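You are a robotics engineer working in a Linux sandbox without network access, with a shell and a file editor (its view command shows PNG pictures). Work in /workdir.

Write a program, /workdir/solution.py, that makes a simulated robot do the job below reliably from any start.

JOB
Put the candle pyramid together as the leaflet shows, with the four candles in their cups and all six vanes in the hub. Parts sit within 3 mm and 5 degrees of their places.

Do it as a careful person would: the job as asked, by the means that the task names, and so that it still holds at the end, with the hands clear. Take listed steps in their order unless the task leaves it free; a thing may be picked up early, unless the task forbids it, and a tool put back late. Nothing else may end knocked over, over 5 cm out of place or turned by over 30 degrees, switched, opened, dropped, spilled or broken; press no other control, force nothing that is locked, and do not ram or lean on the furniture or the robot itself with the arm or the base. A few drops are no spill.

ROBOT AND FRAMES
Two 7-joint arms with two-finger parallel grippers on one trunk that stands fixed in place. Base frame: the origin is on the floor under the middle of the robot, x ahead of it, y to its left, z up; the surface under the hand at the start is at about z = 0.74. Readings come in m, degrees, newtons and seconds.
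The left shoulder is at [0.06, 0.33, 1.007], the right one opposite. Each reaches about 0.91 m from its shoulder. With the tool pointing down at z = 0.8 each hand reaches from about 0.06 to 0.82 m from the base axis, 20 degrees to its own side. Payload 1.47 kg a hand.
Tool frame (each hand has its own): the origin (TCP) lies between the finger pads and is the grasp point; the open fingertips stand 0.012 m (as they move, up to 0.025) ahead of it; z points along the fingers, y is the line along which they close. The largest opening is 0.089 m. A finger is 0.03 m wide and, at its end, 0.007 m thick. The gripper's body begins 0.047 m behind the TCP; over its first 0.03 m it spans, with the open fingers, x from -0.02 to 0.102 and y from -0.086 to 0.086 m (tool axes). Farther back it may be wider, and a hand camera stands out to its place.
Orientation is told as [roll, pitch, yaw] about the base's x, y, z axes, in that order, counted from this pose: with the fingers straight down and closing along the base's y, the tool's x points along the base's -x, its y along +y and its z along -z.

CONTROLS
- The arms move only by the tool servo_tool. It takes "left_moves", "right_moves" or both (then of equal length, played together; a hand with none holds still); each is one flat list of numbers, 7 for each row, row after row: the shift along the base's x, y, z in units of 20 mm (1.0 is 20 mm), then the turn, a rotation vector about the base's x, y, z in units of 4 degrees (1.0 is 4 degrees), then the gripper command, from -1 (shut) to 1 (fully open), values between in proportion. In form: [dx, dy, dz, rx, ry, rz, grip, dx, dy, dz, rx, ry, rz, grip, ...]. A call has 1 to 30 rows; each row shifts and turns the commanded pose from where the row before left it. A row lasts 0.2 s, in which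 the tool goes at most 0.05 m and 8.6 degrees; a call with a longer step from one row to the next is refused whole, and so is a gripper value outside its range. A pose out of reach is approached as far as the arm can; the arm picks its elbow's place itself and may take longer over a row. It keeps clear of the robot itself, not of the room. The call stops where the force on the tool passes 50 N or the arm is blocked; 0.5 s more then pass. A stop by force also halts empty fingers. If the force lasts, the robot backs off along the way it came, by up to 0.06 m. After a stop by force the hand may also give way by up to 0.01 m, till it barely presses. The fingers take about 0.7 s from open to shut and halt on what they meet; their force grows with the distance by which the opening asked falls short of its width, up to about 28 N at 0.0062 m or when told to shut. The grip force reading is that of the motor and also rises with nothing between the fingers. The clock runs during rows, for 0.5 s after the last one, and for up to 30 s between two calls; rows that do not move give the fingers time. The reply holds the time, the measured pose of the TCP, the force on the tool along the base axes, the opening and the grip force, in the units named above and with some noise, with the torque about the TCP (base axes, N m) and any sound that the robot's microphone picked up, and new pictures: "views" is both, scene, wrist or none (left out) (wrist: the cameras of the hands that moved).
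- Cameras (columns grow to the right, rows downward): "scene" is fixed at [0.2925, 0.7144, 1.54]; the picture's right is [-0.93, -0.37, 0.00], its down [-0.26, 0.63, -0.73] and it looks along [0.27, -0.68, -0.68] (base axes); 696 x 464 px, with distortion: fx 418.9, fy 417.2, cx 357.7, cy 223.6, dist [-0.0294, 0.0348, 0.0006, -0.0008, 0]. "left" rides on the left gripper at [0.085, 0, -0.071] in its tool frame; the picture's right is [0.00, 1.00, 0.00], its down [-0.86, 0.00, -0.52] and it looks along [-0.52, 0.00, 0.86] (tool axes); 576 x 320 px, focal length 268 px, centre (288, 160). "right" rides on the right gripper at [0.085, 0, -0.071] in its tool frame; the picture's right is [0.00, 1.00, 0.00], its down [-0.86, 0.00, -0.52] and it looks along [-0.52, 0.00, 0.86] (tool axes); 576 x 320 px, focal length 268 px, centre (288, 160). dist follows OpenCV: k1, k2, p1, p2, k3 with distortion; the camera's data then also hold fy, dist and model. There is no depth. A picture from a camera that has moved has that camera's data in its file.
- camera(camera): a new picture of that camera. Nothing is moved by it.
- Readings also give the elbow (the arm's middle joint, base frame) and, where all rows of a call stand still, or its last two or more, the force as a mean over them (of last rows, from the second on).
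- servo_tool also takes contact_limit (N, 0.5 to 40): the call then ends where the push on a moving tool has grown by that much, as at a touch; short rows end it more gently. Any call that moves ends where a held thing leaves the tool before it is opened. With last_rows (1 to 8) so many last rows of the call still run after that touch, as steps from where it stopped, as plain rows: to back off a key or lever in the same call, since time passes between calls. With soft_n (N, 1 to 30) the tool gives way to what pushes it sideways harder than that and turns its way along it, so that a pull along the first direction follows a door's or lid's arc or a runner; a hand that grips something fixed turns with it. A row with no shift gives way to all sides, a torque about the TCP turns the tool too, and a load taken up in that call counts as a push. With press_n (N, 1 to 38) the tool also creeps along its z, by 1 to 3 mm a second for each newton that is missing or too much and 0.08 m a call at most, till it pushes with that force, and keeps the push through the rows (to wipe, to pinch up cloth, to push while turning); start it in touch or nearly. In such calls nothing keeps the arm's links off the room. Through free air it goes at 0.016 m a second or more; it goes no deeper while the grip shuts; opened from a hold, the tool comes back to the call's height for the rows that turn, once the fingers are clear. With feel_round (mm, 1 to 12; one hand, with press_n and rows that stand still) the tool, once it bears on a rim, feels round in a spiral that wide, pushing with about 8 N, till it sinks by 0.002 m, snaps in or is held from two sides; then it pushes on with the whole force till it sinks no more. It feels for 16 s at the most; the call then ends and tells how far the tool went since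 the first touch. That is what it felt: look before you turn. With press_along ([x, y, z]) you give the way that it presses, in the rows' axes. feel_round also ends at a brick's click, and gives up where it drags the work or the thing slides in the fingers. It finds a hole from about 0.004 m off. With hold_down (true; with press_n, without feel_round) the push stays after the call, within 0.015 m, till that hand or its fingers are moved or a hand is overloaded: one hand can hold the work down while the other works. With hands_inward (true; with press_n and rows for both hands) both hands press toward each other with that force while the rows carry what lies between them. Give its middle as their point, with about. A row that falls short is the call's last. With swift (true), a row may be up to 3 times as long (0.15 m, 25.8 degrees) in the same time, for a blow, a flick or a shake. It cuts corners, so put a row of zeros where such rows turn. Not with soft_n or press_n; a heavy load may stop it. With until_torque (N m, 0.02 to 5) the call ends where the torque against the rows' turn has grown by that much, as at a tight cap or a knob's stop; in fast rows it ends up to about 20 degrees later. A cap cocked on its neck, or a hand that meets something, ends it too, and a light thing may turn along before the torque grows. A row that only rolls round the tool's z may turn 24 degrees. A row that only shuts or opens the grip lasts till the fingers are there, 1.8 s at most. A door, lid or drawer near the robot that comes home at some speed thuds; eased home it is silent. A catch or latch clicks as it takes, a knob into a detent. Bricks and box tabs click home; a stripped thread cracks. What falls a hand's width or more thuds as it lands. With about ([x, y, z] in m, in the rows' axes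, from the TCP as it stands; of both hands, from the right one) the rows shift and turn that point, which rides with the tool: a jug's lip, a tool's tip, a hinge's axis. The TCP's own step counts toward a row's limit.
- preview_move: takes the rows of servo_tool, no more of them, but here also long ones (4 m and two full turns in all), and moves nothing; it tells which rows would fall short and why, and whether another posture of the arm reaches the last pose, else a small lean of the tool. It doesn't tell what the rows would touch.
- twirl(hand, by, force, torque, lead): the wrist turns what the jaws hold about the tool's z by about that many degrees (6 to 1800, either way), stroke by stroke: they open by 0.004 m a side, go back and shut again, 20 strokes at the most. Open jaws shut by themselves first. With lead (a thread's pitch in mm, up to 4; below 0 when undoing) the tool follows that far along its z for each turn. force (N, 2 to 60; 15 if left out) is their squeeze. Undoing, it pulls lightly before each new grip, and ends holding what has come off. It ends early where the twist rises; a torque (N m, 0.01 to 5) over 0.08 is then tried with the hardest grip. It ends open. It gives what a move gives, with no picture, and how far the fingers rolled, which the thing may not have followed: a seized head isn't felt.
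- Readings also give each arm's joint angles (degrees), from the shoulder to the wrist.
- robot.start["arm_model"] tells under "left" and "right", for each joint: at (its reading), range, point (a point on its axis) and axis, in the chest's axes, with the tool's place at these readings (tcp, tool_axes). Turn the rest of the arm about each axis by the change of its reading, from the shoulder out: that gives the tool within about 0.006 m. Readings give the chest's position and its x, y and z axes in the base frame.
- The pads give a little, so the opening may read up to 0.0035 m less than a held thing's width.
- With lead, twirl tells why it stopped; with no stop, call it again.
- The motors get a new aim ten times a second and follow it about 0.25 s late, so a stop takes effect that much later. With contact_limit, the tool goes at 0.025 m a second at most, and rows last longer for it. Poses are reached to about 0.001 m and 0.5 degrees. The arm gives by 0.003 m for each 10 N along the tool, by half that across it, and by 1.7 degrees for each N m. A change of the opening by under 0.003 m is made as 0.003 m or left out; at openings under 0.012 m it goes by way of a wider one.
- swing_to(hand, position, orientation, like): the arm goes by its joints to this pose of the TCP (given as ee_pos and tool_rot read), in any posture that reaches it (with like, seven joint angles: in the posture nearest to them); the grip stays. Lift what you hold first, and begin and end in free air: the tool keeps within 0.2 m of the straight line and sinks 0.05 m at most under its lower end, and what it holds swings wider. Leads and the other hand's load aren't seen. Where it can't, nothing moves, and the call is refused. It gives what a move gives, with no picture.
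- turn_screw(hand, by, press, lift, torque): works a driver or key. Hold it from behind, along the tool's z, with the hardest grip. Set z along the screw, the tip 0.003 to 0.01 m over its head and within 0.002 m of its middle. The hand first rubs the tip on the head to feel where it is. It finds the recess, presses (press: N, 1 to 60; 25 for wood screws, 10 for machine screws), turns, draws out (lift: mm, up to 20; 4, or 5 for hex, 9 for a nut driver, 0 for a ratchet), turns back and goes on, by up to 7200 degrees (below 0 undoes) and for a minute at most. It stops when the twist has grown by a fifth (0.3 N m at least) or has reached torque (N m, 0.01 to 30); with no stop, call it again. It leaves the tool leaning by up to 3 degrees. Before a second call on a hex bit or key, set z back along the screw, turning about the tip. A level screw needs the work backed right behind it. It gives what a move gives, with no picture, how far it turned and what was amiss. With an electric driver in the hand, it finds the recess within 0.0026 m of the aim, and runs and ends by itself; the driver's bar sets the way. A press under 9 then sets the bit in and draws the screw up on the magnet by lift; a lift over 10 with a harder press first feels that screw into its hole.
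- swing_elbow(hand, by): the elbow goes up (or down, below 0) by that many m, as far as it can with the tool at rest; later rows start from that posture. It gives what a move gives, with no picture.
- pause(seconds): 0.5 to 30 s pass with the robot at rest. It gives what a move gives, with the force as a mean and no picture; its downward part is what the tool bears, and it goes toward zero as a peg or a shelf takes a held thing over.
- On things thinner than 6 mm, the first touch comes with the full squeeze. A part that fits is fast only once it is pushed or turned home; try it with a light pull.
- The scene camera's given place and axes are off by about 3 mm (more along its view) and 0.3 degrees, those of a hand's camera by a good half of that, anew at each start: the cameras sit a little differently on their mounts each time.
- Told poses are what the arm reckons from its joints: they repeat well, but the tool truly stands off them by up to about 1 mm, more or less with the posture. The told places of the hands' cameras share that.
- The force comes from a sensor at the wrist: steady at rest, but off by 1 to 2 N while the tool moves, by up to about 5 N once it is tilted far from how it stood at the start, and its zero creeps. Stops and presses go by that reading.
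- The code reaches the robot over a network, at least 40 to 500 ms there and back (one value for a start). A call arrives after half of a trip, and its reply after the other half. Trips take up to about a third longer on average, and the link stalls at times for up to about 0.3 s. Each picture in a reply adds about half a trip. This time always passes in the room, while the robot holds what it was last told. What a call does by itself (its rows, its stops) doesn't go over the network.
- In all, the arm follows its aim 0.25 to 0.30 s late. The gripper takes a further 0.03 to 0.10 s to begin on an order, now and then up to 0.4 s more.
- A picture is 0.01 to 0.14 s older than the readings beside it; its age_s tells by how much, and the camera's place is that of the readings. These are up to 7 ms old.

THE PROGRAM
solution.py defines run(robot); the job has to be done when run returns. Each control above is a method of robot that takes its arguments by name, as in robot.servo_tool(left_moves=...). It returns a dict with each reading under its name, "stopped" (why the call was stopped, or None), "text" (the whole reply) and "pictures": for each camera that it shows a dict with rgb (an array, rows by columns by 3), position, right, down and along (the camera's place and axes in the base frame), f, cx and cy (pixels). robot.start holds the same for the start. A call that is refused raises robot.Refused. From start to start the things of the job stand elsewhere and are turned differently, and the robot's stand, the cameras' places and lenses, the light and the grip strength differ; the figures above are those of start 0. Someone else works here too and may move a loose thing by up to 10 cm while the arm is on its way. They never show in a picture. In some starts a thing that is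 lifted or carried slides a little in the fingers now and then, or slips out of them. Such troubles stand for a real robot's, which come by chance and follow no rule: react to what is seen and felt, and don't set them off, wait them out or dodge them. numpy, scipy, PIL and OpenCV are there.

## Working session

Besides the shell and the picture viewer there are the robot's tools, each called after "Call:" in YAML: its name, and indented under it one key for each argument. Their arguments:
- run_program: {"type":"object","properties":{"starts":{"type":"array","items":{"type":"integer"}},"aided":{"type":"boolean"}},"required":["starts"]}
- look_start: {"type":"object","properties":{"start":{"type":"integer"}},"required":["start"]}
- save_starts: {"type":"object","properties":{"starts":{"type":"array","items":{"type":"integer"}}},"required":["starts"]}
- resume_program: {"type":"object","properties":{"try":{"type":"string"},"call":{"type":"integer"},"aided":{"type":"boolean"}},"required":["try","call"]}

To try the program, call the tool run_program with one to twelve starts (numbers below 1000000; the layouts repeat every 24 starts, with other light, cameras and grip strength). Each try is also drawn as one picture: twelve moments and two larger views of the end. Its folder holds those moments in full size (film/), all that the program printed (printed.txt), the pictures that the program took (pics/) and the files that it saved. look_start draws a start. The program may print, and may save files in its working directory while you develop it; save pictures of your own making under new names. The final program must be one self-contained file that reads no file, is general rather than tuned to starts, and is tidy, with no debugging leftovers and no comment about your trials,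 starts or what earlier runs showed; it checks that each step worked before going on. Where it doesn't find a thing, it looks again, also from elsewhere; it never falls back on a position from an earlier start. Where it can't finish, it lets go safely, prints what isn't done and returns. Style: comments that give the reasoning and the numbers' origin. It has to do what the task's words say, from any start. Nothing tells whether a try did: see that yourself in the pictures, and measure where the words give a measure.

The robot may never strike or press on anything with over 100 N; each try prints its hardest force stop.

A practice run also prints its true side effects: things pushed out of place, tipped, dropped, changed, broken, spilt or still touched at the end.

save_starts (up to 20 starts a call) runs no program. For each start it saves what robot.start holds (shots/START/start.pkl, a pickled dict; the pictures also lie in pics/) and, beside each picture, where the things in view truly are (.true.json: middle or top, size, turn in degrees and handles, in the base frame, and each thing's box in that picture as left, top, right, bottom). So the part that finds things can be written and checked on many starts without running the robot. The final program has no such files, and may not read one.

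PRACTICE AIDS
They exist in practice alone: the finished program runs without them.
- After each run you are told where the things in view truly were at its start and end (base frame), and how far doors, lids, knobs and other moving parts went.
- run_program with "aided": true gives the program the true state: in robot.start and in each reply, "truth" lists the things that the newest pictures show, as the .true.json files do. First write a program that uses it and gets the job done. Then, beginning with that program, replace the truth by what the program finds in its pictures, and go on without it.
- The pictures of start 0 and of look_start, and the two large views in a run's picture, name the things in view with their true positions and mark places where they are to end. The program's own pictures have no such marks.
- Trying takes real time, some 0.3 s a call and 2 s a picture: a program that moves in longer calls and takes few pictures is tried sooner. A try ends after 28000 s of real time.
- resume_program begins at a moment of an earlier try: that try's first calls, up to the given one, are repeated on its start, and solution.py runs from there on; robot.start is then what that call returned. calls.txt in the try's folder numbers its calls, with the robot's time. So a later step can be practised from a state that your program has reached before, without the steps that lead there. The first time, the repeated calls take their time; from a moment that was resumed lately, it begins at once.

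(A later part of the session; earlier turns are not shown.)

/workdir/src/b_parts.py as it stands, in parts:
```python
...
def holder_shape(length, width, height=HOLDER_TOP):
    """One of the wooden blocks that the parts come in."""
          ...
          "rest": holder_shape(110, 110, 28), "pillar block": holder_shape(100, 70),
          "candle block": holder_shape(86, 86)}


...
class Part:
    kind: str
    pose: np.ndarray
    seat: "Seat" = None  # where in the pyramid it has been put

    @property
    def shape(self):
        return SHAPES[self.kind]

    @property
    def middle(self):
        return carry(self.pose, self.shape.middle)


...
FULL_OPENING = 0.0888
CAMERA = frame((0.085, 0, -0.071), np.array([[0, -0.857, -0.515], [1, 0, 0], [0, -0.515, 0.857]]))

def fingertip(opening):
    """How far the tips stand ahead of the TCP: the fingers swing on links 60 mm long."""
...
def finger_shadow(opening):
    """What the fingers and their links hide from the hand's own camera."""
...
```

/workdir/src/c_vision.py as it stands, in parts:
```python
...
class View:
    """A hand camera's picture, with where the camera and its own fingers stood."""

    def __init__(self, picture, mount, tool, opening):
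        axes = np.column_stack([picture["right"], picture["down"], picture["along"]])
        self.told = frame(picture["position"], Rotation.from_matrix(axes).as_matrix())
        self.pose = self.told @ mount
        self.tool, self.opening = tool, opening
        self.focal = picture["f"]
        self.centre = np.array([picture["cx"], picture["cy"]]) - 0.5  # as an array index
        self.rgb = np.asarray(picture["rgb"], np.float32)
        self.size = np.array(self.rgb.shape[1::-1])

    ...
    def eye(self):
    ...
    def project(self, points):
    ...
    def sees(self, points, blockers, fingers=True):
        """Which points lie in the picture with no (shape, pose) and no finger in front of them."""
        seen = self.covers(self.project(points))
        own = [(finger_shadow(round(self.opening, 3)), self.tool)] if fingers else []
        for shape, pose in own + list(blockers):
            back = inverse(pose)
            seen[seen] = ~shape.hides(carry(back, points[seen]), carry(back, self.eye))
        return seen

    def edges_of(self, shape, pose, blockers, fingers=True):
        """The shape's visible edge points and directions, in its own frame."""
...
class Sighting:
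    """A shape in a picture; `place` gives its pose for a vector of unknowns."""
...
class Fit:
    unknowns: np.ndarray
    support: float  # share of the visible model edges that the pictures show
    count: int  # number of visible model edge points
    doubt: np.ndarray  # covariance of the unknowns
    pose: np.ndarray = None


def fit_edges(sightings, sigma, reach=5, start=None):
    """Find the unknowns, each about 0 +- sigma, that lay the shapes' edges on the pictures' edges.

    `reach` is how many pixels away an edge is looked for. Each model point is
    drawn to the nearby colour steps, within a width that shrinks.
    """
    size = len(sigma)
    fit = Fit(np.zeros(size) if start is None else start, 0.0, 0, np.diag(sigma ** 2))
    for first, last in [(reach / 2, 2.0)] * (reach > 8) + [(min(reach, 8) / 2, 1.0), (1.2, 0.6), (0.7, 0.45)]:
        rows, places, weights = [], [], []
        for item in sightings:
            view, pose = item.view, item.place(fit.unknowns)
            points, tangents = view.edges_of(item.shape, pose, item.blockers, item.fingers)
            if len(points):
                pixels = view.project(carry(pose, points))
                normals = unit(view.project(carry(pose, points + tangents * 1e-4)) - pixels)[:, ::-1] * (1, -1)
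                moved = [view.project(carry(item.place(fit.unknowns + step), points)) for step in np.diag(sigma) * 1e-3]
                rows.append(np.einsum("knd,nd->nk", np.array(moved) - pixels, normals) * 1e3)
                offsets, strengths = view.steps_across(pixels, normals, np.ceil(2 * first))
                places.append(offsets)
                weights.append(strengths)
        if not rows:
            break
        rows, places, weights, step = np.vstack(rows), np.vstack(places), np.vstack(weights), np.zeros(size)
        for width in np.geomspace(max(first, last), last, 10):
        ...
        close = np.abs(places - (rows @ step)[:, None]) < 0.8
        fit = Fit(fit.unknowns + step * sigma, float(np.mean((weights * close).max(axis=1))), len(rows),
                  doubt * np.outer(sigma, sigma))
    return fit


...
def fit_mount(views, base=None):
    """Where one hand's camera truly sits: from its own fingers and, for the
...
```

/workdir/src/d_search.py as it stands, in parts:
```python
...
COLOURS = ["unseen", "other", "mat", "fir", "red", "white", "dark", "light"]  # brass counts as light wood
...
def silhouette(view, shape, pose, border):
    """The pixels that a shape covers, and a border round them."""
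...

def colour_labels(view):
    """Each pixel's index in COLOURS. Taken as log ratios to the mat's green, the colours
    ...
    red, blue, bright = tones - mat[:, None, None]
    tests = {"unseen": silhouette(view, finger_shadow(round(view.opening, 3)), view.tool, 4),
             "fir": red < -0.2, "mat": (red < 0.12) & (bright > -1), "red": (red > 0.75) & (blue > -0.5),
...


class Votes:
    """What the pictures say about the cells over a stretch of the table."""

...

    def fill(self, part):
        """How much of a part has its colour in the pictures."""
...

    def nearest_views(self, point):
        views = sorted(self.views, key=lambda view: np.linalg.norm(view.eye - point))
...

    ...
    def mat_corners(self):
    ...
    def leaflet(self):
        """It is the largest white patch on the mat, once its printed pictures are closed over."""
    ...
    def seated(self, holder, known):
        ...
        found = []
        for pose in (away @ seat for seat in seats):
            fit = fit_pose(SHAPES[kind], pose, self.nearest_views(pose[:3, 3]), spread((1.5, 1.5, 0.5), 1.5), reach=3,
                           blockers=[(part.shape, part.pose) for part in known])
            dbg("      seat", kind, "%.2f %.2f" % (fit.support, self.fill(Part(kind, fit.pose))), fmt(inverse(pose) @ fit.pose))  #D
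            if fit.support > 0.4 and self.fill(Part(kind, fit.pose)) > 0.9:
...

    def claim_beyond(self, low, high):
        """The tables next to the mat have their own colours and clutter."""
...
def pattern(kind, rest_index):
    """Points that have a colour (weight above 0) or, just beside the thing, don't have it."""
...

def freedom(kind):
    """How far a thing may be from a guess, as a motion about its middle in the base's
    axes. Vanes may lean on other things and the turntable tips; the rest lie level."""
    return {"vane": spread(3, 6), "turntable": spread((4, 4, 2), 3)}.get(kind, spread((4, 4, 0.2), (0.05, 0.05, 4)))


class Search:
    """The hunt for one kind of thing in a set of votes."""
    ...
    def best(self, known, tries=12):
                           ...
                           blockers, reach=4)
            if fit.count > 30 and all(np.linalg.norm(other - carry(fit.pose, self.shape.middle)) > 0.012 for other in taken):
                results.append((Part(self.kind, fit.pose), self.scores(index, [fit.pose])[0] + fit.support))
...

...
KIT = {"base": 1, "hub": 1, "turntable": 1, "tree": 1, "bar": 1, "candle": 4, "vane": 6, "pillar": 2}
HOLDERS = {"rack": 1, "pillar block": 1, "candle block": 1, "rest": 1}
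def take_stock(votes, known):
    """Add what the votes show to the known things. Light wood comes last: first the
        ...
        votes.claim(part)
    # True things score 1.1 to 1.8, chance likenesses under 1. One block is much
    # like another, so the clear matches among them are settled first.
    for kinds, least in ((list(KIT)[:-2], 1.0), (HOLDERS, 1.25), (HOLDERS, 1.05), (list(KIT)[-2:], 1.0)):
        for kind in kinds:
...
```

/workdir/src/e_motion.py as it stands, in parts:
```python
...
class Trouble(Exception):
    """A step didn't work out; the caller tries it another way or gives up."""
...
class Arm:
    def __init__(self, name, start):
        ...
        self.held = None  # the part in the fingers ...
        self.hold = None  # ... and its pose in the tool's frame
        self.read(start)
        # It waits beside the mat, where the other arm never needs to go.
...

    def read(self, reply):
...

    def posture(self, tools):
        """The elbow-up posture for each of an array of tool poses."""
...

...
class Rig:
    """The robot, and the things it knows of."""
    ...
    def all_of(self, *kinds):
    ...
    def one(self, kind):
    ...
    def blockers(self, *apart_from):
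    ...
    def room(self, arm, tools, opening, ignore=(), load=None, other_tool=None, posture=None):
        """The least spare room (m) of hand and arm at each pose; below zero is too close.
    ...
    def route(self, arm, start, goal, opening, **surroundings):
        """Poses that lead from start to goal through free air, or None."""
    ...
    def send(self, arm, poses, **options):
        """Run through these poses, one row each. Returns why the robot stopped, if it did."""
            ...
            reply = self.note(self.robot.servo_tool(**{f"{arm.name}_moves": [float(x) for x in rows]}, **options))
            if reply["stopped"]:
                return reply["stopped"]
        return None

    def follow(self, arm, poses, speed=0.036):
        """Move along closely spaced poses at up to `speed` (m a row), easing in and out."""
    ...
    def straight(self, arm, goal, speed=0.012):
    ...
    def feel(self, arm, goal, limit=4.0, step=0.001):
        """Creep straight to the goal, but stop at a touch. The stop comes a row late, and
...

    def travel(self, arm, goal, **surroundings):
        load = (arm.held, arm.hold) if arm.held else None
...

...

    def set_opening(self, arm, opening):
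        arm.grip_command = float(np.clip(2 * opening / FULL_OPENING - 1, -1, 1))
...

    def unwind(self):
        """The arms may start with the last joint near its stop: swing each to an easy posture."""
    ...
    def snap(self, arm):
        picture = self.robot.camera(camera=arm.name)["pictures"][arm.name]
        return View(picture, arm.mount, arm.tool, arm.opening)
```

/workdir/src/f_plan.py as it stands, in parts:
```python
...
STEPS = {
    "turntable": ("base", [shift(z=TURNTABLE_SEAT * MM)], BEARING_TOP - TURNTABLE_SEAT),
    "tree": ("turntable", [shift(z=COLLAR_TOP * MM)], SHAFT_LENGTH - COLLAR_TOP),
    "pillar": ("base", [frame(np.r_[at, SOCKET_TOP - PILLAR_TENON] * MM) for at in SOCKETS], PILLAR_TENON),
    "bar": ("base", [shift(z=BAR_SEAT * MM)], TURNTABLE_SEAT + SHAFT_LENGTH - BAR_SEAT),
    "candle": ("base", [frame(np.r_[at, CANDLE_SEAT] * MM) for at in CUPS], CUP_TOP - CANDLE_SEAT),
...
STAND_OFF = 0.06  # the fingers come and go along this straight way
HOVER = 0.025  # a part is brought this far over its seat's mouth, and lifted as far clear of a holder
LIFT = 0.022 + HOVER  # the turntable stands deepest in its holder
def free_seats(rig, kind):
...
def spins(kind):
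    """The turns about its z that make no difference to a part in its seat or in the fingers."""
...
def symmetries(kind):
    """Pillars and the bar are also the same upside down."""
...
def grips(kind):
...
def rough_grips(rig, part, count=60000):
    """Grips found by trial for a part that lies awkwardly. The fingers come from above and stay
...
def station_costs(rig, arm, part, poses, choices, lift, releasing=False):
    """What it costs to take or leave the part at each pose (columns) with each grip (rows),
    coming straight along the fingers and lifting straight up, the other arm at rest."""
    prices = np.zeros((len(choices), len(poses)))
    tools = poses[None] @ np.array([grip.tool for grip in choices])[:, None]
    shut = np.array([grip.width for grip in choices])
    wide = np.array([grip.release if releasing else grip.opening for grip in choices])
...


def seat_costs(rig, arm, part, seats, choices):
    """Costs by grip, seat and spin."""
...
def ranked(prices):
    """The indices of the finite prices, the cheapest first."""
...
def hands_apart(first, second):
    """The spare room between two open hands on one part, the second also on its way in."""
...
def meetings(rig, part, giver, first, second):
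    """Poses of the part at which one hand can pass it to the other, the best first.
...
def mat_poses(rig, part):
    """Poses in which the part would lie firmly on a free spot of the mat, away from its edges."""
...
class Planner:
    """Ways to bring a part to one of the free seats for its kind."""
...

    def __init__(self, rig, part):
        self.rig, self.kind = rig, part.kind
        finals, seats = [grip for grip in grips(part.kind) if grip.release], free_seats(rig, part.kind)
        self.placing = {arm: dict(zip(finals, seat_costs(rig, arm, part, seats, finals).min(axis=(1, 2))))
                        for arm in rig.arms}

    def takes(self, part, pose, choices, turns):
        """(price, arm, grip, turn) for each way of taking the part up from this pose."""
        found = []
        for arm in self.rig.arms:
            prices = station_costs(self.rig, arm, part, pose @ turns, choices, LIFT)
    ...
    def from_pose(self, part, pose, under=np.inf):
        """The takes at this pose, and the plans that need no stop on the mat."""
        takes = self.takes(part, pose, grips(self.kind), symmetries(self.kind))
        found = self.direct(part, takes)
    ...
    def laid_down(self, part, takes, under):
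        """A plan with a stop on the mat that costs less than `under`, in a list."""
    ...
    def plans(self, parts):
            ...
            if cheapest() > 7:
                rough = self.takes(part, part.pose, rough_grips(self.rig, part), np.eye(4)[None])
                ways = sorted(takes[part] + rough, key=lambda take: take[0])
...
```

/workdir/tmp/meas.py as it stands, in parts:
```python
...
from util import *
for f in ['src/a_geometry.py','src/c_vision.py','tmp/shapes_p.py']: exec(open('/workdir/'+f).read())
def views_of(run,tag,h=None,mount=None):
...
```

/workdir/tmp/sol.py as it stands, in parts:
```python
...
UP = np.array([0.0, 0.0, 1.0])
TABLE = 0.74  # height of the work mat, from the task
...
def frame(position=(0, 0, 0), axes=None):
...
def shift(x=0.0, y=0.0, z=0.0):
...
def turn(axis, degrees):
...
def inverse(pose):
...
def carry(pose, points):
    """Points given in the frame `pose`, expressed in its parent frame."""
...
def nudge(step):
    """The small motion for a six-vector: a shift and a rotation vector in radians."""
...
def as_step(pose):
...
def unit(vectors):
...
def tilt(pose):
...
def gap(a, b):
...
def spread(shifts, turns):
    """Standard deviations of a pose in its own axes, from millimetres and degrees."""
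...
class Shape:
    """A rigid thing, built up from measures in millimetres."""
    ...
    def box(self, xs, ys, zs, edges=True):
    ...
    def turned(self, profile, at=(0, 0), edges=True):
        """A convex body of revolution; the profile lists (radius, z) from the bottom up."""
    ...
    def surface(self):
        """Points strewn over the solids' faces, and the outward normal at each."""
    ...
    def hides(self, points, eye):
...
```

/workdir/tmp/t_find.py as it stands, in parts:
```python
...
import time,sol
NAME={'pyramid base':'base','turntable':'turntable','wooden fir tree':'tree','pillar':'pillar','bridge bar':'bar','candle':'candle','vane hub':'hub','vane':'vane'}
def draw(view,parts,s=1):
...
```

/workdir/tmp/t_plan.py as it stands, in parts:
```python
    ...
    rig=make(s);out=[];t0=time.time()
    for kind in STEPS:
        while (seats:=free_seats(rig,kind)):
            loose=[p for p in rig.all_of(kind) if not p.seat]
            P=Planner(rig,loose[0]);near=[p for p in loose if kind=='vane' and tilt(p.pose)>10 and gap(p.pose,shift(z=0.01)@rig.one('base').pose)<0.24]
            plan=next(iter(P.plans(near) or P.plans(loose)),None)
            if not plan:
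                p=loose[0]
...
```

```bash
cd /workdir && python3 - <<'EOF'
p='src/b_parts.py';s=open(p).read()
s=s.replace('''          "candle block": holder_shape(86, 86)}
''','''          "candle block": holder_shape(86, 86),
          # The space that the finished pyramid will take up.
          "pyramid": Shape().box((-94, 94), (-75, 75), (0, 182), False).turned([(138, 220), (138, 275)], edges=False)}
''')
s=s.replace('''CAMERA = frame(''','''HAND_BODY = Shape().box((-27, 27), (-52, 52), (-130, -47), False).box((62, 112), (-24, 24), (-106, -58), False)
HAND_BODY.turned([(42, -290), (42, -130)], edges=False)
CAMERA = frame(''')
open(p,'w').write(s)

p='src/c_vision.py';s=open(p).read()
s=s.replace('''    """A hand camera's picture, with where the camera and its own fingers stood."""

    def __init__(self, picture, mount, tool, opening):''','''    """A hand camera's picture, with where the camera, its own fingers and the other hand stood."""

    def __init__(self, picture, mount, tool, opening, other_hand=()):''')
s=s.replace('''        self.tool, self.opening = tool, opening
''','''        self.tool, self.opening = tool, opening
        self.hands = [(finger_shadow(round(opening, 3)), tool), *other_hand]
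''')
s=s.replace('''        own = [(finger_shadow(round(self.opening, 3)), self.tool)] if fingers else []
        for shape, pose in own + list(blockers):''','''        for shape, pose in self.hands[0 if fingers else 1:] + list(blockers):''')
s=s.replace('''with no (shape, pose) and no finger in front''','''with no (shape, pose) and no hand in front''')
s=s.replace('''    support: float  # share of the visible model edges that the pictures show
    count: int  # number of visible model edge points
    doubt: np.ndarray  # covariance of the unknowns
    pose: np.ndarray = None
''','''    shown: np.ndarray  # for each visible model edge point, how clearly its picture shows it (0 to 1)
    owners: np.ndarray  # and the sighting that it belongs to
    doubt: np.ndarray  # covariance of the unknowns
    pose: np.ndarray = None

    @property
    def support(self):
        return self.shown.sum() / max(len(self.shown), 1)
''')
s=s.replace('''0.0, 0, np.diag(sigma ** 2))''','''np.zeros(0), np.zeros(0, int), np.diag(sigma ** 2))''')
s=s.replace('''        rows, places, weights = [], [], []
        for item in sightings:''','''        rows, places, weights, owners = [], [], [], []
        for index, item in enumerate(sightings):''')
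s=s.replace('''                weights.append(strengths)
''','''                weights.append(strengths)
                owners += [index] * len(points)
''')
s=s.replace('''float(np.mean((weights * close).max(axis=1))), len(rows),''','''(weights * close).max(axis=1), np.array(owners),''')
open(p,'w').write(s)

p='src/d_search.py';s=open(p).read()
s=s.replace('fit.count > 30','len(fit.shown) > 30')
s=s.replace('''def colour_labels(view):''','''@functools.lru_cache(maxsize=40)
def colour_labels(view):''')
s=s.replace('''silhouette(view, finger_shadow(round(view.opening, 3)), view.tool, 4),''','''np.any([silhouette(view, shape, pose, 4) for shape, pose in view.hands], axis=0),''')
a=s.index('    def fill(self, part):');b=s.index('    def nearest_views')
s=s[:a]+s[b:]
s=s.replace('''class Votes:''','''def fill(views, part, blockers=()):
    """How much of a part has its colour in the pictures."""
    points, colours, weights = pattern(part.kind, 0)
    points = carry(part.pose, points[weights > 0])
    wanted = np.array([COLOURS.index(colour) for colour in colours[weights > 0]])
    right = seen = 0
    for view in views:
        visible = view.sees(points, blockers)
        found = colour_labels(view)[tuple(view.project(points[visible]).round().astype(int).T[::-1])]
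        right, seen = right + np.sum(found == wanted[visible]), seen + np.count_nonzero(found)
    return right / max(seen, 1)


class Votes:''')
s=s.replace('self.fill(Part(kind, fit.pose))','fill(self.views, Part(kind, fit.pose))')
s=s.replace('''        for pose in (away @ seat for seat in seats):
''','''        for pose in (away @ seat for seat in seats):
            if any(part.kind == kind and gap(part.pose, pose) < 0.01 for part in known):
                continue
''')
s=s.replace('''def freedom(kind):
    """How far a thing may be from a guess, as a motion about its middle in the base's
    axes. Vanes may lean on other things and the turntable tips; the rest lie level."""''','''def freedom(kind):
    """How far a loose thing may be from a guess, as a motion about its middle in the base's
    axes. Vanes may lean on other things and the turntable tips; the rest lie level."""''')
s=s.replace('''    # True things score 1.1 to 1.8, chance likenesses under 1. One block is much
    # like another, so the clear matches among them are settled first.
    for kinds, least in ((list(KIT)[:-2], 1.0),''','''    # True things score 1.1 to 1.8, chance likenesses under 1, and less in the rare colours.
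    # One block is much like another, so the clear matches among them are settled first.
    for kinds, least in ((list(KIT)[:-2], 0.9),''')
open(p,'w').write(s)

p='src/e_motion.py';s=open(p).read()
s=s.replace('''        self.hold = None  # ... and its pose in the tool's frame
''','''        self.hold = None  # ... its pose in the tool's frame ...
        self.grip = None  # ... and the grip that it was taken with
''')
s=s.replace('''    def posture(self, tools):''','''    @property
    def outline(self):
        """What of the hand may stand in the other camera's way."""
        return [(finger_shadow(round(self.opening, 3)), self.tool), (HAND_BODY, self.tool)]

    def posture(self, tools):''')
s=s.replace('''        picture = self.robot.camera(camera=arm.name)["pictures"][arm.name]
        return View(picture, arm.mount, arm.tool, arm.opening)
''','''        reply = self.robot.camera(camera=arm.name)
        view = View(reply["pictures"][arm.name], arm.mount, arm.tool, arm.opening, self.other(arm).outline)
        seen(view, reply)  #D
        return view
''')
s=s.replace('''            if reply["stopped"]:
''','''            dbg("         rows", arm.name, len(rows) // 7, "err", fmt(inverse(previous) @ arm.tool), "F", arm.force.round(1), "w %.1f" % (arm.opening * 1000), reply["stopped"] or "", "t %.0f" % reply["time"])  #D
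            if reply["stopped"]:
''')
open(p,'w').write(s)

p='src/f_plan.py';s=open(p).read()
s=s.replace('''    def __init__(self, rig, part):
        self.rig, self.kind = rig, part.kind
        finals, seats = [grip for grip in grips(part.kind) if grip.release], free_seats(rig, part.kind)
        self.placing = {arm: dict(zip(finals, seat_costs(rig, arm, part, seats, finals).min(axis=(1, 2))))
                        for arm in rig.arms}
''','''    def __init__(self, rig, part, seats):
        """Without seats, every grip that a part can be seated with is taken to work."""
        self.rig, self.kind = rig, part.kind
        finals = [grip for grip in grips(part.kind) if grip.release]
        self.placing = {arm: dict(zip(finals, seat_costs(rig, arm, part, seats, finals).min(axis=(1, 2))
                                      if seats else np.zeros(len(finals)))) for arm in rig.arms}
''')
s=s.replace('''    def takes(self, part, pose, choices, turns):
        """(price, arm, grip, turn) for each way of taking the part up from this pose."""
        found = []
''','''    def takes(self, part, pose, rough=False):
        """(price, arm, grip, turn) for each way of taking the part up from this pose, the best first."""
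        choices, turns = (rough_grips(self.rig, part), [np.eye(4)]) if rough else (grips(self.kind), symmetries(self.kind))
        found = []
''')
s=s.replace("self.takes(part, pose, grips(self.kind), symmetries(self.kind))","self.takes(part, pose)")
s=s.replace("self.takes(part, part.pose, rough_grips(self.rig, part), np.eye(4)[None])","self.takes(part, part.pose, rough=True)")
s=s.replace('''    prices = np.zeros((len(choices), len(poses)))
    tools = poses[None] @ np.array([grip.tool for grip in choices])[:, None]
''','''    prices = np.zeros((len(choices), len(poses)))
    tools = poses[None] @ np.array([grip.tool for grip in choices]).reshape(-1, 1, 4, 4)
''')
s+='''

def early_move(rig, part):
    """A plan that lays a part somewhere handier, if the finished pyramid would stand in its way."""
    planner, pyramid = Planner(rig, part, []), Part("pyramid", rig.one("base").pose)

    def ways():
        found = planner.takes(part, part.pose)
        if not found or found[0][0] > 5:
            found = sorted(found + planner.takes(part, part.pose, rough=True), key=lambda take: take[0])
        return found

    now = ways()
    rig.parts.append(pyramid)
    later = ways()
    hindered = now and (not later or later[0][0] > now[0][0] + 3)
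    found = planner.laid_down(part, now, np.inf) if hindered else []
    rig.parts.remove(pyramid)
    return found
'''
open(p,'w').write(s)
EOF
cat > src/g_look.py <<'EOF'


# ---------------------------------------------------------------------------
# Looking: the survey of the mat, and close measurements of single parts.
# ---------------------------------------------------------------------------

LOOK_DOWN = frame(axes=np.array([[0, -1, 0], [-1, 0, 0], [0, 0, -1.0]]))
# Views that cover one half of the mat, each spot from several sides: the point looked
# at (x, y to the arm's side), the camera's distance, its azimuth and its lean.
SURVEY = [(0.36, 0.42, 0.45, 0, -18), (0.56, 0.44, 0.45, 0, -10), (0.76, 0.42, 0.46, 0, 3),
          (0.75, 0.14, 0.46, -15, 3), (0.55, 0.08, 0.45, -20, -12), (0.37, 0.12, 0.45, -15, -20)]
SECOND_LOOK = [(0.34, 0.3, 0.42, 30, -25), (0.6, 0.55, 0.44, 35, 5), (0.88, 0.5, 0.52, 15, 22),
               (0.9, 0.22, 0.54, -10, 24), (0.7, -0.02, 0.48, -35, 14), (0.4, -0.05, 0.44, -50, 8)]
# How loosely a seated part sits in its carrier, in its own axes.
PLAY = {"turntable": spread((0.3, 0.3, 1), (1.5, 1.5, 0)), "tree": spread((0.5, 0.5, 2), (1, 1, 0)),
        "pillar": spread((0.3, 0.3, 2), (1, 1, 0)), "bar": spread((0.5, 0.5, 2), (1, 0.5, 0.3)),
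        "candle": spread((1, 1, 2), (2, 2, 0)), "hub": spread((0.3, 0.3, 2), (1.5, 1.5, 5)),
        "vane": spread((0.4, 0.4, 2), (2, 2, 1.5))}


def looking(target, distance, azimuth, lean):
    """The tool's pose when its camera looks at the target, leaning from straight down towards the azimuth."""
    return frame(target) @ turn("z", azimuth) @ turn("y", -lean) @ LOOK_DOWN @ shift(z=-distance) @ inverse(CAMERA)


def carriers(part):
    """The part and those under it, down to the base."""
    return [part] + (carriers(part.seat.carrier) if part.seat else [])


def displace(rig, part, pose):
    """Give a part a new pose; what it carries goes along."""
    motion = pose @ inverse(part.pose)
    for other in rig.parts:
        if part in carriers(other):
            other.pose = motion @ other.pose


def refit(rig, views, parts, reach=5, slack=1.0):
    """Fit these parts together to the pictures and correct their poses. Returns for each part
    how well the pictures show its edges (0 to 1), or None where it is hidden.

    The first picture counts as exact; the others may be off as a whole, as the arms'
    readings are. So the parts' places to each other come out better than their places in the room.
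    """
    pivots, sigmas = [], []
    for part in parts:
        holder = next((arm for arm in rig.arms if arm.held is part), None)
        if holder:  # the pads leave it free to slide between them and to turn about their normal
            pivots.append(holder.tool @ shift(z=fingertip(holder.opening) - 0.012))
            sigmas.append(spread(3, 6) if holder.grip.rough else spread((2 * slack, 0.4, 2 * slack), (0.7, 3 * slack, 0.7)))
        elif part.seat:
            pivots.append(part.pose)
            sigmas.append(PLAY[part.kind])
        else:
            pivots.append(frame(part.middle))
            sigmas.append(np.maximum(freedom(part.kind) * 0.6, spread(0.7, 0.1)))
    pivots += [frame(parts[0].middle)] * (len(views) - 1)
    sigmas += [spread(0.8, 0.1)] * (len(views) - 1)
    undo = [inverse(pivot) for pivot in pivots]

    def motion(indices, unknowns):
        total = np.eye(4)
        for k in indices:
            total = pivots[k] @ nudge(unknowns[6 * k:6 * k + 6]) @ undo[k] @ total
        return total

    def chain(part):
        return [parts.index(link) for link in carriers(part) if link in parts]

    sightings = [Sighting(view, part.shape, lambda u, links=chain(part) + [len(parts) + v - 1] * (v > 0), pose=part.pose:
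                          motion(links, u) @ pose, rig.blockers(part))
                 for v, view in enumerate(views) for part in parts]
    fit = fit_edges(sightings, np.concatenate(sigmas), reach)
    for part, pose in [(part, motion(chain(part), fit.unknowns) @ part.pose) for part in rig.parts]:
        part.pose = pose
    for arm in rig.arms:
        if arm.held:
            arm.hold = inverse(arm.tool) @ arm.held.pose
    shown = [fit.shown[fit.owners % len(parts) == k] for k in range(len(parts))]
    fitted(rig, views, parts, fit, shown)  #D
    return {part: edges.mean() if len(edges) > 20 else None for part, edges in zip(parts, shown)}


def settle_on_mat(part):
    """One picture tells distance poorly, but a loose part's lowest point is on the mat."""
    height = carry(part.pose, part.shape.corners)[:, 2].min() - TABLE
    if abs(height) < 0.0035 and tilt(part.pose) > 10:
        part.pose = shift(z=-height) @ part.pose


def viewpoints(rig, arm, points, other_tools, other_eye=None):
    """Tool poses from which the arm's camera sees these points well, the best first. They keep clear
    of the other hand at each of `other_tools`, and look from another side than `other_eye`."""
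    centre, other = points.mean(axis=0), rig.other(arm)
    tools = np.array([looking(centre, distance, azimuth, lean) for distance in (0.18, 0.23, 0.3)
                      for azimuth in range(0, 360, 15) for lean in (-65, -50, -35, 0, 25, 45, 60)])
    eyes = (tools @ CAMERA)[:, :3, 3]
    prices = 15 * np.linalg.norm(eyes - centre, axis=1)
    if other_eye is not None:
        prices += 4 * (unit(eyes - centre) @ unit(other_eye - centre)) ** 2
    prices += 2 * arm.posture(tools).strain ** 2
    for tool in other_tools:
        fit = np.isfinite(prices) & (arm.posture(tools).strain < 0.9)
        spare = np.zeros(len(tools))
        spare[fit] = rig.room(arm, tools[fit], FULL_OPENING, other_tool=(tool, other.opening))
        prices[spare < 0.012] = np.inf
    best = [index for (index,) in ranked(prices)[:60]]
    for index in best:
        hidden = np.zeros(len(points), bool)
        for shape, pose in rig.blockers() + other.outline:
            hidden |= shape.hides(carry(inverse(pose), points), carry(inverse(pose), eyes[index]))
        prices[index] += 8 * hidden.mean()
    return tools[sorted(best, key=lambda index: prices[index])]


def watch(rig, arm, points, other_tools, other_eye=None):
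    """Bring the free hand's camera to bear on the points. Tells whether it could."""
    if arm.opening < FULL_OPENING - 0.005:
        rig.park(arm)
        rig.set_opening(arm, FULL_OPENING)
    for tool in viewpoints(rig, arm, points, other_tools, other_eye)[:5]:
        if rig.try_travel(arm, tool):
            return True
    return False


def look_over(rig, spots):
    """Pictures of the mat from each hand, taken from higher up where the pyramid is in the way."""
    views = {}
    for arm in rig.arms:
        rig.park(arm)
        rig.set_opening(arm, FULL_OPENING)
    for arm in rig.arms:
        views[arm] = []
        for x, y, distance, azimuth, lean in spots:
            for more in (0, 0.04, 0.08):
                tool = looking((x, y * arm.side, TABLE), distance + more, azimuth * arm.side, lean)
                if rig.room(arm, tool[None], FULL_OPENING)[0] > 0.02 and rig.try_travel(arm, tool):
                    views[arm].append(rig.snap(arm))
                    break
        rig.park(arm)
    return views


def poll(views):
    """The votes over the whole reach of the arms, in cells of 4 mm."""
    return Votes(views, (0.2, -0.8), (1.05, 0.8), 0.004)


def calibrate(rig, by_arm):
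    """Find how each camera sits on its hand."""
    for views in by_arm.values():
        fit_mount(views)
    base, quality = Search(poll(sum(by_arm.values(), [])), "base").best([])
    for arm, views in by_arm.items():
        arm.mount, fit = fit_mount(views, base if quality > 1 else None)
        dbg("mount", arm.name, fmt(arm.mount), "%.2f" % fit.support)  #D


def still_there(rig, votes, part):
    views = votes.nearest_views(part.middle)
    support = refit(rig, views, [part], reach=4)[part] if views else None
    if support is None:
        return bool(part.seat)
    return support > 0.3 and fill(views, part, rig.blockers(part)) > 0.6


def survey(rig):
    """Bring the list of things up to date: keep those that are still there, and search for the rest."""
    views = []
    for spots in (SURVEY, SECOND_LOOK):
        by_arm = look_over(rig, spots)
        if rig.mat is None:
            calibrate(rig, by_arm)
        views += sum(by_arm.values(), [])
        votes = poll(views)
        rig.mat = votes.mat_corners()
        votes.claim_beyond(*rig.mat)
        for base in rig.all_of("base"):
            if not still_there(rig, votes, base):
                found, quality = Search(votes, "base").best([])
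                if quality > 0.7:
                    displace(rig, base, min(found.pose @ spins("bar"), key=lambda pose: -pose[:3, 0] @ base.pose[:3, 0]))
        known = rig.all_of("leaflet", "base") or list(filter(None, [votes.leaflet()]))
        for part in sorted(rig.all_of(*STEPS, *HOLDERS), key=lambda part: len(carriers(part))):
            if all(link in known for link in carriers(part)[1:]) and still_there(rig, votes, part):
                known.append(part)
        take_stock(votes, known)
        rig.parts = known
        for part in rig.all_of(*STEPS):
            settle_on_mat(part)
        if all(len(rig.all_of(kind)) >= count for kind, count in KIT.items()):
            break
EOF
cat > src/h_work.py <<'EOF'


# ---------------------------------------------------------------------------
# Handling the parts.
# ---------------------------------------------------------------------------

def backed_off(tool, distance=STAND_OFF):
    return tool @ shift(z=-distance)


def close_on(rig, arm, part, grip):
    """Go in along the fingers and close them. The part is then counted as held."""
    tool = part.pose @ grip.tool
    rig.straight(arm, backed_off(tool, 0.035))
    rig.steady(arm, backed_off(tool, 0.035))
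    if rig.feel(arm, tool, step=0.003) and gap(arm.tool, tool) > 0.0025:
        rig.straight(arm, backed_off(tool))
        raise Trouble(f"the {arm.name} hand met something on its way to the {part.kind}")
    rig.steady(arm, tool)
    rig.set_opening(arm, 0)
    # The reading may be up to 3.5 mm under the true width.
    spare = 0.012 if grip.rough else 0.0015
    if not grip.width - 0.003 - spare < arm.opening < grip.width + spare:
        rig.set_opening(arm, grip.opening)
        rig.straight(arm, backed_off(tool))
        raise Trouble(f"the {arm.name} hand didn't get hold of the {part.kind}")
    arm.held, arm.grip, arm.hold = part, grip, inverse(arm.tool) @ part.pose
    if not grip.rough:  # the pads have moved it into the middle between them
        arm.hold = shift(y=-(arm.hold @ grip.tool)[1, 3]) @ arm.hold


def let_go(rig, arm, opening):
    arm.held = None
    rig.set_opening(arm, opening)
    rig.straight(arm, backed_off(arm.tool), 0.008)


def check_hold(rig, views, parts):
    """Measure how the first of these parts lies in the fingers, together with the others."""
    support = refit(rig, views, parts, reach=10)
    if (support[parts[0]] or 0) < 0.3:
        raise Trouble(f"the {parts[0].kind} isn't in the fingers as it should be")
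    return support


def take_up(rig, plans, replan):
    """Pick a part up by the first of these plans that has a free way. A close picture
    is taken first; where it shows the part lying otherwise, `replan(part)` gives new plans."""
    views, part = [], None
    for _ in range(3):
        for plan in plans:
            rig.park(rig.other(plan.arm))
            if rig.try_travel(plan.arm, backed_off(plan.part.pose @ plan.grip.tool), plan.grip.opening):
                break
        else:
            raise Trouble("found no way to take up the next part")
        views = (views if plan.part is part else []) + [rig.snap(plan.arm)]
        arm, part, grip = plan.arm, plan.part, plan.grip
        dbg("take", part.kind, arm.name, "price %.1f" % plan.price, "grip", fmt(grip.tool), "w %.0f" % (grip.width * 1000), "second" * bool(plan.second), "stop" * (plan.stop is not None))  #D
        support = refit(rig, views[::-1], [part], reach=8)[part]
        if (support or 0) < 0.3 or fill(views, part, rig.blockers(part)) < 0.6:
            raise Trouble(f"the {part.kind} isn't where it was seen")
        settle_on_mat(part)
        if np.isfinite(station_costs(rig, arm, part, part.pose[None], [grip], LIFT)[0, 0]):
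            rig.failures.append((arm, part.pose @ grip.tool))  # until it has proved good
            close_on(rig, arm, part, grip)
            rig.straight(arm, shift(z=LIFT) @ arm.tool, 0.008)
            return plan
        plans = replan(part)
    raise Trouble(f"found no grip on the {part.kind}")


def pass_on(rig, giver, second):
    """Hand the held part to the other hand, which takes it with the grip `second`."""
    part, taker = giver.held, rig.other(giver)
    first = replace(giver.grip, tool=inverse(giver.hold))
    for pose in itertools.islice(meetings(rig, part, giver, first, second), 6):
        if rig.try_travel(giver, pose @ first.tool) and rig.try_travel(taker, backed_off(pose @ second.tool), second.opening):
            break
    else:
        raise Trouble(f"found no place to hand the {part.kind} over")
    check_hold(rig, [rig.snap(taker), rig.snap(giver)], [part])
    if hands_apart(replace(first, tool=inverse(giver.hold)), second) < 0:
        raise Trouble(f"the {part.kind} has slid too far to be handed over")
    close_on(rig, taker, part, second)
    let_go(rig, giver, first.opening)
    return taker


def lay_down(rig, arm, poses):
    """Put the held part down at the handiest of these poses."""
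    part = arm.held
    grip = replace(arm.grip, tool=inverse(arm.hold))
    # With the fingertips right down at the mat, the part is let go from a little higher.
    for above in (0.002, 0.006, 0.015):
        prices = station_costs(rig, arm, part, shift(z=above) @ poses, [grip], LIFT)[0]
        for (index,) in ranked(prices)[:5]:
            tool = poses[index] @ grip.tool
            if rig.try_travel(arm, shift(z=LIFT) @ tool):
                rig.feel(arm, shift(z=0.012) @ tool, step=0.004) or rig.feel(arm, tool)
                rig.straight(arm, shift(z=0.001) @ arm.tool)
                part.pose = poses[index]
                return let_go(rig, arm, grip.opening)
    raise Trouble(f"found no place to lay the {part.kind} down")


def way_in(rig, part, seat, spin, height):
    """The part's pose at this height over its seat."""
    pose = seat.pose @ shift(z=height) @ spin
    if part.kind == "bar":
        # Until the bar is on, the shaft may lean. The bar goes over its top
        # where it is, and sets it upright before it comes to the tenons.
        shaft = rig.one("turntable").pose
        crossing = carry(shaft, (0, 0, pose[2, 3] - shaft[2, 3]))
        pose[:2, 3] += (crossing - pose[:3, 3])[:2] * np.clip((height - 0.025) / 0.03, 0, 1)
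    return pose


def go_to_seat(rig, arm):
    """Bring the held part over the handiest free seat."""
    part, seats = arm.held, free_seats(rig, arm.held.kind)
    prices = seat_costs(rig, arm, part, seats, [replace(arm.grip, tool=inverse(arm.hold))])[0]
    for s, t in ranked(prices)[:6]:
        seat, spin = seats[s], spins(part.kind)[t]
        if rig.try_travel(arm, way_in(rig, part, seat, spin, seat.depth + HOVER) @ inverse(arm.hold)):
            return seat, spin
    raise Trouble(f"found no way to a seat for the {part.kind}")


def seat_part(rig, arm):
    """Put the held part into a seat, while the other hand watches from the side."""
    part, watcher = arm.held, rig.other(arm)
    rig.park(watcher)
    seat, spin = go_to_seat(rig, arm)

    def tool_at(height):
        return way_in(rig, part, seat, spin, height) @ inverse(arm.hold)

    # Whatever marks the seat's place is fitted together with the part.
    marks = carriers(seat.carrier) + [other for other in rig.all_of(*LANDMARKS.get(part.kind, ())) if other.seat]
    mouth = carry(seat.pose, (0, 0, seat.depth))
    edges = np.vstack([carry(thing.pose, np.vstack([thing.shape.points, thing.shape.surface[0][:200]]))
                       for thing in [part] + marks])
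    edges = edges[np.argsort(np.linalg.norm(edges - mouth - UP * 0.01, axis=1))[:240:2]]
    stations = [arm.tool, tool_at(seat.depth / 2), tool_at(0), backed_off(tool_at(0))]
    eyes = [arm] + [watcher] * watch(rig, watcher, edges, stations, (arm.tool @ CAMERA)[:3, 3])

    def measure():
        before = inverse(seat.pose) @ part.pose
        support = check_hold(rig, [rig.snap(eye) for eye in eyes], [part] + marks)
        if max(support[mark] or 0 for mark in marks) < 0.3:
            raise Trouble("the pyramid isn't where it was")
        return gap(before, inverse(seat.pose) @ part.pose)

    measure()
    for attempt in range(4):
        for _ in range(3):
            rig.straight(arm, tool_at(seat.depth + 0.005), 0.006)
            if measure() < 0.001:
                break
        rig.steady(arm, tool_at(seat.depth + 0.003), part.pose[:3, 3])
        # Slowly through the mouth and onto the seat, faster in between.
        heights = [height for height in (seat.depth - 0.006, 0.055, 0.025, 0.019, 0.005) if height <= seat.depth - 0.006]
        for height in heights + [-0.0025]:
            slow = height in (heights[0], -0.0025) or (part.kind == "bar" and height == 0.005)
            if rig.feel(arm, tool_at(height), step=0.001 if slow else 0.003):
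                break
        short = (inverse(seat.pose) @ part.pose)[2, 3]
        dbg("   lowered: short %.1f" % (short * 1000), "F", arm.force.round(1))  #D
        rig.straight(arm, shift(z=0.001) @ arm.tool)
        measure()
        short = (inverse(seat.pose) @ part.pose)[2, 3]
        dbg("   measured short %.1f" % (short * 1000), fmt(inverse(seat.pose @ spin) @ part.pose))  #D
        if short < 0.004:
            break
        rig.straight(arm, shift(z=seat.depth + 0.006 - short) @ arm.tool, 0.006)
    else:
        rig.straight(arm, shift(z=HOVER) @ arm.tool)
        raise Trouble(f"the {part.kind} wouldn't go into its seat")
    part.seat = seat
    let_go(rig, arm, arm.grip.release)
    support = refit(rig, [rig.snap(eye) for eye in eyes], [part] + marks)
    dbg("   SEATED", part.kind, fmt(inverse(seat.pose @ spin) @ part.pose), support[part])  #D
    rig.park(watcher)


LANDMARKS = {"bar": ("turntable", "pillar"), "hub": ("bar", "pillar"), "vane": ("vane",)}


def carry_out(rig, plans, replan):
    plan = take_up(rig, plans, replan)
    if plan.stop is not None:
        check_hold(rig, [rig.snap(plan.arm)], [plan.part])
        lay_down(rig, plan.arm, plan.stop[None])
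    else:
        seat_part(rig, pass_on(rig, plan.arm, plan.second) if plan.second else plan.arm)
    rig.failures.pop()


def next_step(rig):
    """The kind of part that the leaflet asks for next."""
    return next((kind for kind in STEPS if sum(bool(part.seat) for part in rig.all_of(kind)) < KIT[kind]), None)


def recover(rig):
    for arm in rig.arms:
        if arm.held:
            lay_down(rig, arm, mat_poses(rig, arm.held))
    survey(rig)


def run(robot):
    rig = Rig(robot)
    rig.unwind()
    survey(rig)
    for vane in rig.all_of("vane"):
        plans = early_move(rig, vane)
        if plans:
            carry_out(rig, plans, lambda part: early_move(rig, part))
    troubles = 0
    while kind := next_step(rig):
        checkpoint(rig)  #D
        loose = [part for part in rig.all_of(kind) if not part.seat]
        try:
            planner = Planner(rig, loose[0], free_seats(rig, kind))
            carry_out(rig, planner.plans(loose), lambda part: planner.plans([part]))
        except Trouble as trouble:
            print(trouble)
            dbg("TROUBLE", trouble)  #D
            troubles += 1
            if troubles > 2:
                return
            recover(rig)
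    for arm in rig.arms:
        rig.park(arm)
EOF
python3 - <<'EOF'
p='/workdir/src/e_motion.py';s=open(p).read()
a=s.index('    def travel(self');b=s.index('    def set_opening')
s=s[:a]+'''    def steady(self, arm, goal, point=None):
        """Correct the last tenths of a millimetre, at the TCP or at a point that rides with the tool."""
        local = np.zeros(3) if point is None else carry(inverse(arm.tool), point)
        aim = goal
        for _ in range(4):
            error = carry(goal, local) - carry(arm.tool, local)
            if np.linalg.norm(error) < 0.0003:
                break
            self.send(arm, [aim] * 2)
            aim = frame(carry(goal, local) - carry(arm.tool, local)) @ arm.tool

    def try_travel(self, arm, goal, opening=None):
        """Go to the goal if there is a free way; an empty hand takes up this opening first."""
        load = (arm.held, arm.hold) if arm.held else None
        way = self.route(arm, arm.tool, goal, opening or arm.opening, load=load)
        if way is None:
            dbg("      no route", arm.name, goal[:3, 3].round(3))  #D
            return False
        if opening:
            arm.grip_command = 2 * opening / FULL_OPENING - 1
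        self.follow(arm, way, 0.028 if load else 0.04)
        return True

    def park(self, arm):
        if gap(arm.tool, arm.rest) > 0.02 and not self.try_travel(arm, arm.rest):
            raise Trouble(f"no free way back for the {arm.name} arm")

'''+s[b:]
open(p,'w').write(s)
EOF
cat > dev/hooks.py <<'EOF'
import pickle as _pk, time as _time, os as _os
_LOG=None
def dbg(*a):
    global _LOG
    if _LOG is None: _LOG=open('log.txt','w')
    print(*a,file=_LOG,flush=True)
U6=np.array([1e3,1e3,1e3,57.2958,57.2958,57.2958])
def fmt(pose): return str(((as_step(pose)*U6).round(1)+0.0).tolist())
_NAME={'pyramid base':'base','turntable':'turntable','wooden fir tree':'tree','pillar':'pillar','bridge bar':'bar','candle':'candle','vane hub':'hub','vane':'vane'}
_N=[0,0]
def seen(view,reply):
    tr=reply.get('truth');view.truth=(tr['things'] if isinstance(tr,dict) else tr) or []
    _N[0]+=1;view.number=_N[0]
def fitted(rig,views,parts,fit,shown):
    _N[1]+=1
    dbg('    fit %d views'%_N[1],[v.number for v in views],'offs',[(fit.unknowns[6*k:6*k+3]*1000).round(1).tolist() for k in range(len(parts),len(parts)+len(views)-1)])
    newest=max(views,key=lambda v:v.number)
    T=newest.truth+[t for v in views for t in v.truth]
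    for k,p in enumerate(parts):
        c=[t for t in T if _NAME.get(t['name'])==p.kind and np.linalg.norm(p.middle-t['centre'])<0.03]
        t=min(c,key=lambda t:round(np.linalg.norm(p.middle-t['centre']),2),default=None)
        dbg('       %-9s sup %.2f n%4d fill %.2f'%(p.kind,shown[k].mean() if len(shown[k]) else 0,len(shown[k]),fill(views,p,rig.blockers(p))),'d',((fit.unknowns[6*k:6*k+6]*U6).round(1)+0.0).tolist(),
            'T %s tilt %.1f/%.1f'%(((p.middle-t['centre'])*1000).round(1).tolist(),tilt(p.pose),t['tilt']) if t else '')
    if len(views)<=2 and all(np.linalg.norm(v.eye-parts[0].middle)<0.4 for v in views):
        ims=[]
        for v in views:
            im=v.rgb[...,::-1].astype(np.uint8).copy()
            for p in parts:
                px=v.project(carry(p.pose,v.edges_of(p.shape,p.pose,rig.blockers(p))[0])).round().astype(int)
                im[px[:,1],px[:,0]]=(255,255,0)
            ims.append(im)
        cv2.imwrite('fit%03d.jpg'%_N[1],np.hstack(ims),[cv2.IMWRITE_JPEG_QUALITY,92])
def checkpoint(rig):
    dbg('CHECKPOINT',sum(bool(p.seat) for p in rig.parts),'cpu %.0f'%_time.process_time())
EOF
python3 build.py; cd tmp; python3 - <<'EOF'
s=open('t_plan.py').read()
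s=s.replace('''            P=Planner(rig,loose[0]);near=[p for p in loose if kind=='vane' and tilt(p.pose)>10 and gap(p.pose,shift(z=0.01)@rig.one('base').pose)<0.24]
            plan=next(iter(P.plans(near) or P.plans(loose)),None)
''','''            plan=next(iter(Planner(rig,loose[0],seats).plans(loose)),None)
''')
s=s.replace('''    for kind in STEPS:
''','''    for v in rig.all_of('vane'):
        for plan in early_move(rig,v): out.append('EARLY%s'%v.middle[:2].round(2));v.pose=plan.stop;out.append(str(v.middle[:2].round(2)))
    for kind in STEPS:
''')
open('t_plan.py','w').write(s)
EOF
export OMP_NUM_THREADS=1 OPENBLAS_NUM_THREADS=1; (python3 t_plan.py 12 0 > o1.txt 2>&1 & python3 t_plan.py 13 9 > o2.txt 2>&1; wait); cat o1.txt o2.txt
```

```text
12 40s EARLY[0.72 0.16] [0.46 0.32] EARLY[ 0.74 -0.09] [0.32 0.08] vaL~>15:10.5
0 28s EARLY[ 0.79 -0.18] [0.32 0.24]
13 42s EARLY[ 0.89 -0.09] [0.32 0.24] caL60:4.4 vaL_STOP[0.32 0.08]:7.5 vaL~_STOP[ 0.32 -0.32]:14.3
9 37s EARLY[ 0.87 -0.09] [0.32 0.  ] caL60:4.4 vaL_STOP[0.46 0.16]:7.8 vaL_STOP[0.46 0.4 ]:7.9
```

Call:
run_program:
  starts: [11]
  aided: true

```text
start 11: the program ran to its end; ended at 1094 s after 631 calls; force stops 0; side effects: pyramid vane5 is still touched; picture: runs/012_start11/film.png
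truly, at the start (base frame, m): pyramid base middle [0.544, 0.008, 0.764], turned -90.0 degrees; turntable middle [0.698, -0.216, 0.854], turned -106.0 degrees; wooden fir tree middle [0.445, -0.163, 0.777], turned -43.0 degrees; pillar middle [0.776, -0.337, 0.825], turned -111.0 degrees; pillar middle [0.758, -0.384, 0.825], turned -111.0 degrees; bridge bar middle [0.441, 0.31, 0.747], turned 76.0 degrees; candle middle [0.539, -0.329, 0.781], turned -87.0 degrees; candle middle [0.585, -0.326, 0.781], turned -87.0 degrees; candle middle [0.542, -0.375, 0.781], turned -87.0 degrees; candle middle [0.588, -0.372, 0.781], turned -87.0 degrees; vane hub middle [0.584, 0.344, 0.765], turned 1.0 degrees; vane middle [0.688, 0.511, 0.753], turned -45.0 degrees; vane middle [0.723, 0.373, 0.763], turned 0.0 degrees; vane middle [0.723, 0.321, 0.763], turned 0.0 degrees; vane middle [0.723, 0.269, 0.763], turned 0.0 degrees; vane middle [0.723, 0.217, 0.763], turned 0.0 degrees
truly, at the end (base frame, m): pyramid base middle [0.542, 0.004, 0.764], turned -90.0 degrees; turntable middle [0.542, 0.006, 0.872], turned -96.0 degrees; wooden fir tree middle [0.543, 0.006, 0.855], turned -52.0 degrees; pillar middle [0.538, 0.084, 0.845], turned -166.0 degrees; pillar middle [0.545, -0.072, 0.845], turned 85.0 degrees; bridge bar middle [0.541, 0.008, 0.915], turned 96.0 degrees; candle middle [0.476, -0.047, 0.799], turned 149.0 degrees; candle middle [0.477, 0.056, 0.799], turned 49.0 degrees; candle middle [0.607, -0.047, 0.799], turned -135.0 degrees; vane hub middle [0.591, 0.069, 0.83], turned 35.0 degrees; vane middle [0.688, 0.511, 0.753], turned -45.0 degrees; vane middle [0.723, 0.373, 0.763], turned 0.0 degrees; vane middle [0.723, 0.321, 0.763], turned 0.0 degrees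; vane middle [0.723, 0.269, 0.763], turned 0.0 degrees; vane middle [0.723, 0.217, 0.763], turned 0.0 degrees; vane middle [0.294, 0.131, 0.941], turned -11.0 degrees
the left arm didn't get where it was sent (stopped in row 5 (left hand): the held thing left the tool; the commanded pose is now the measured one)
the hub wouldn't go into its seat
the left arm didn't get where it was sent (it fell short)
```

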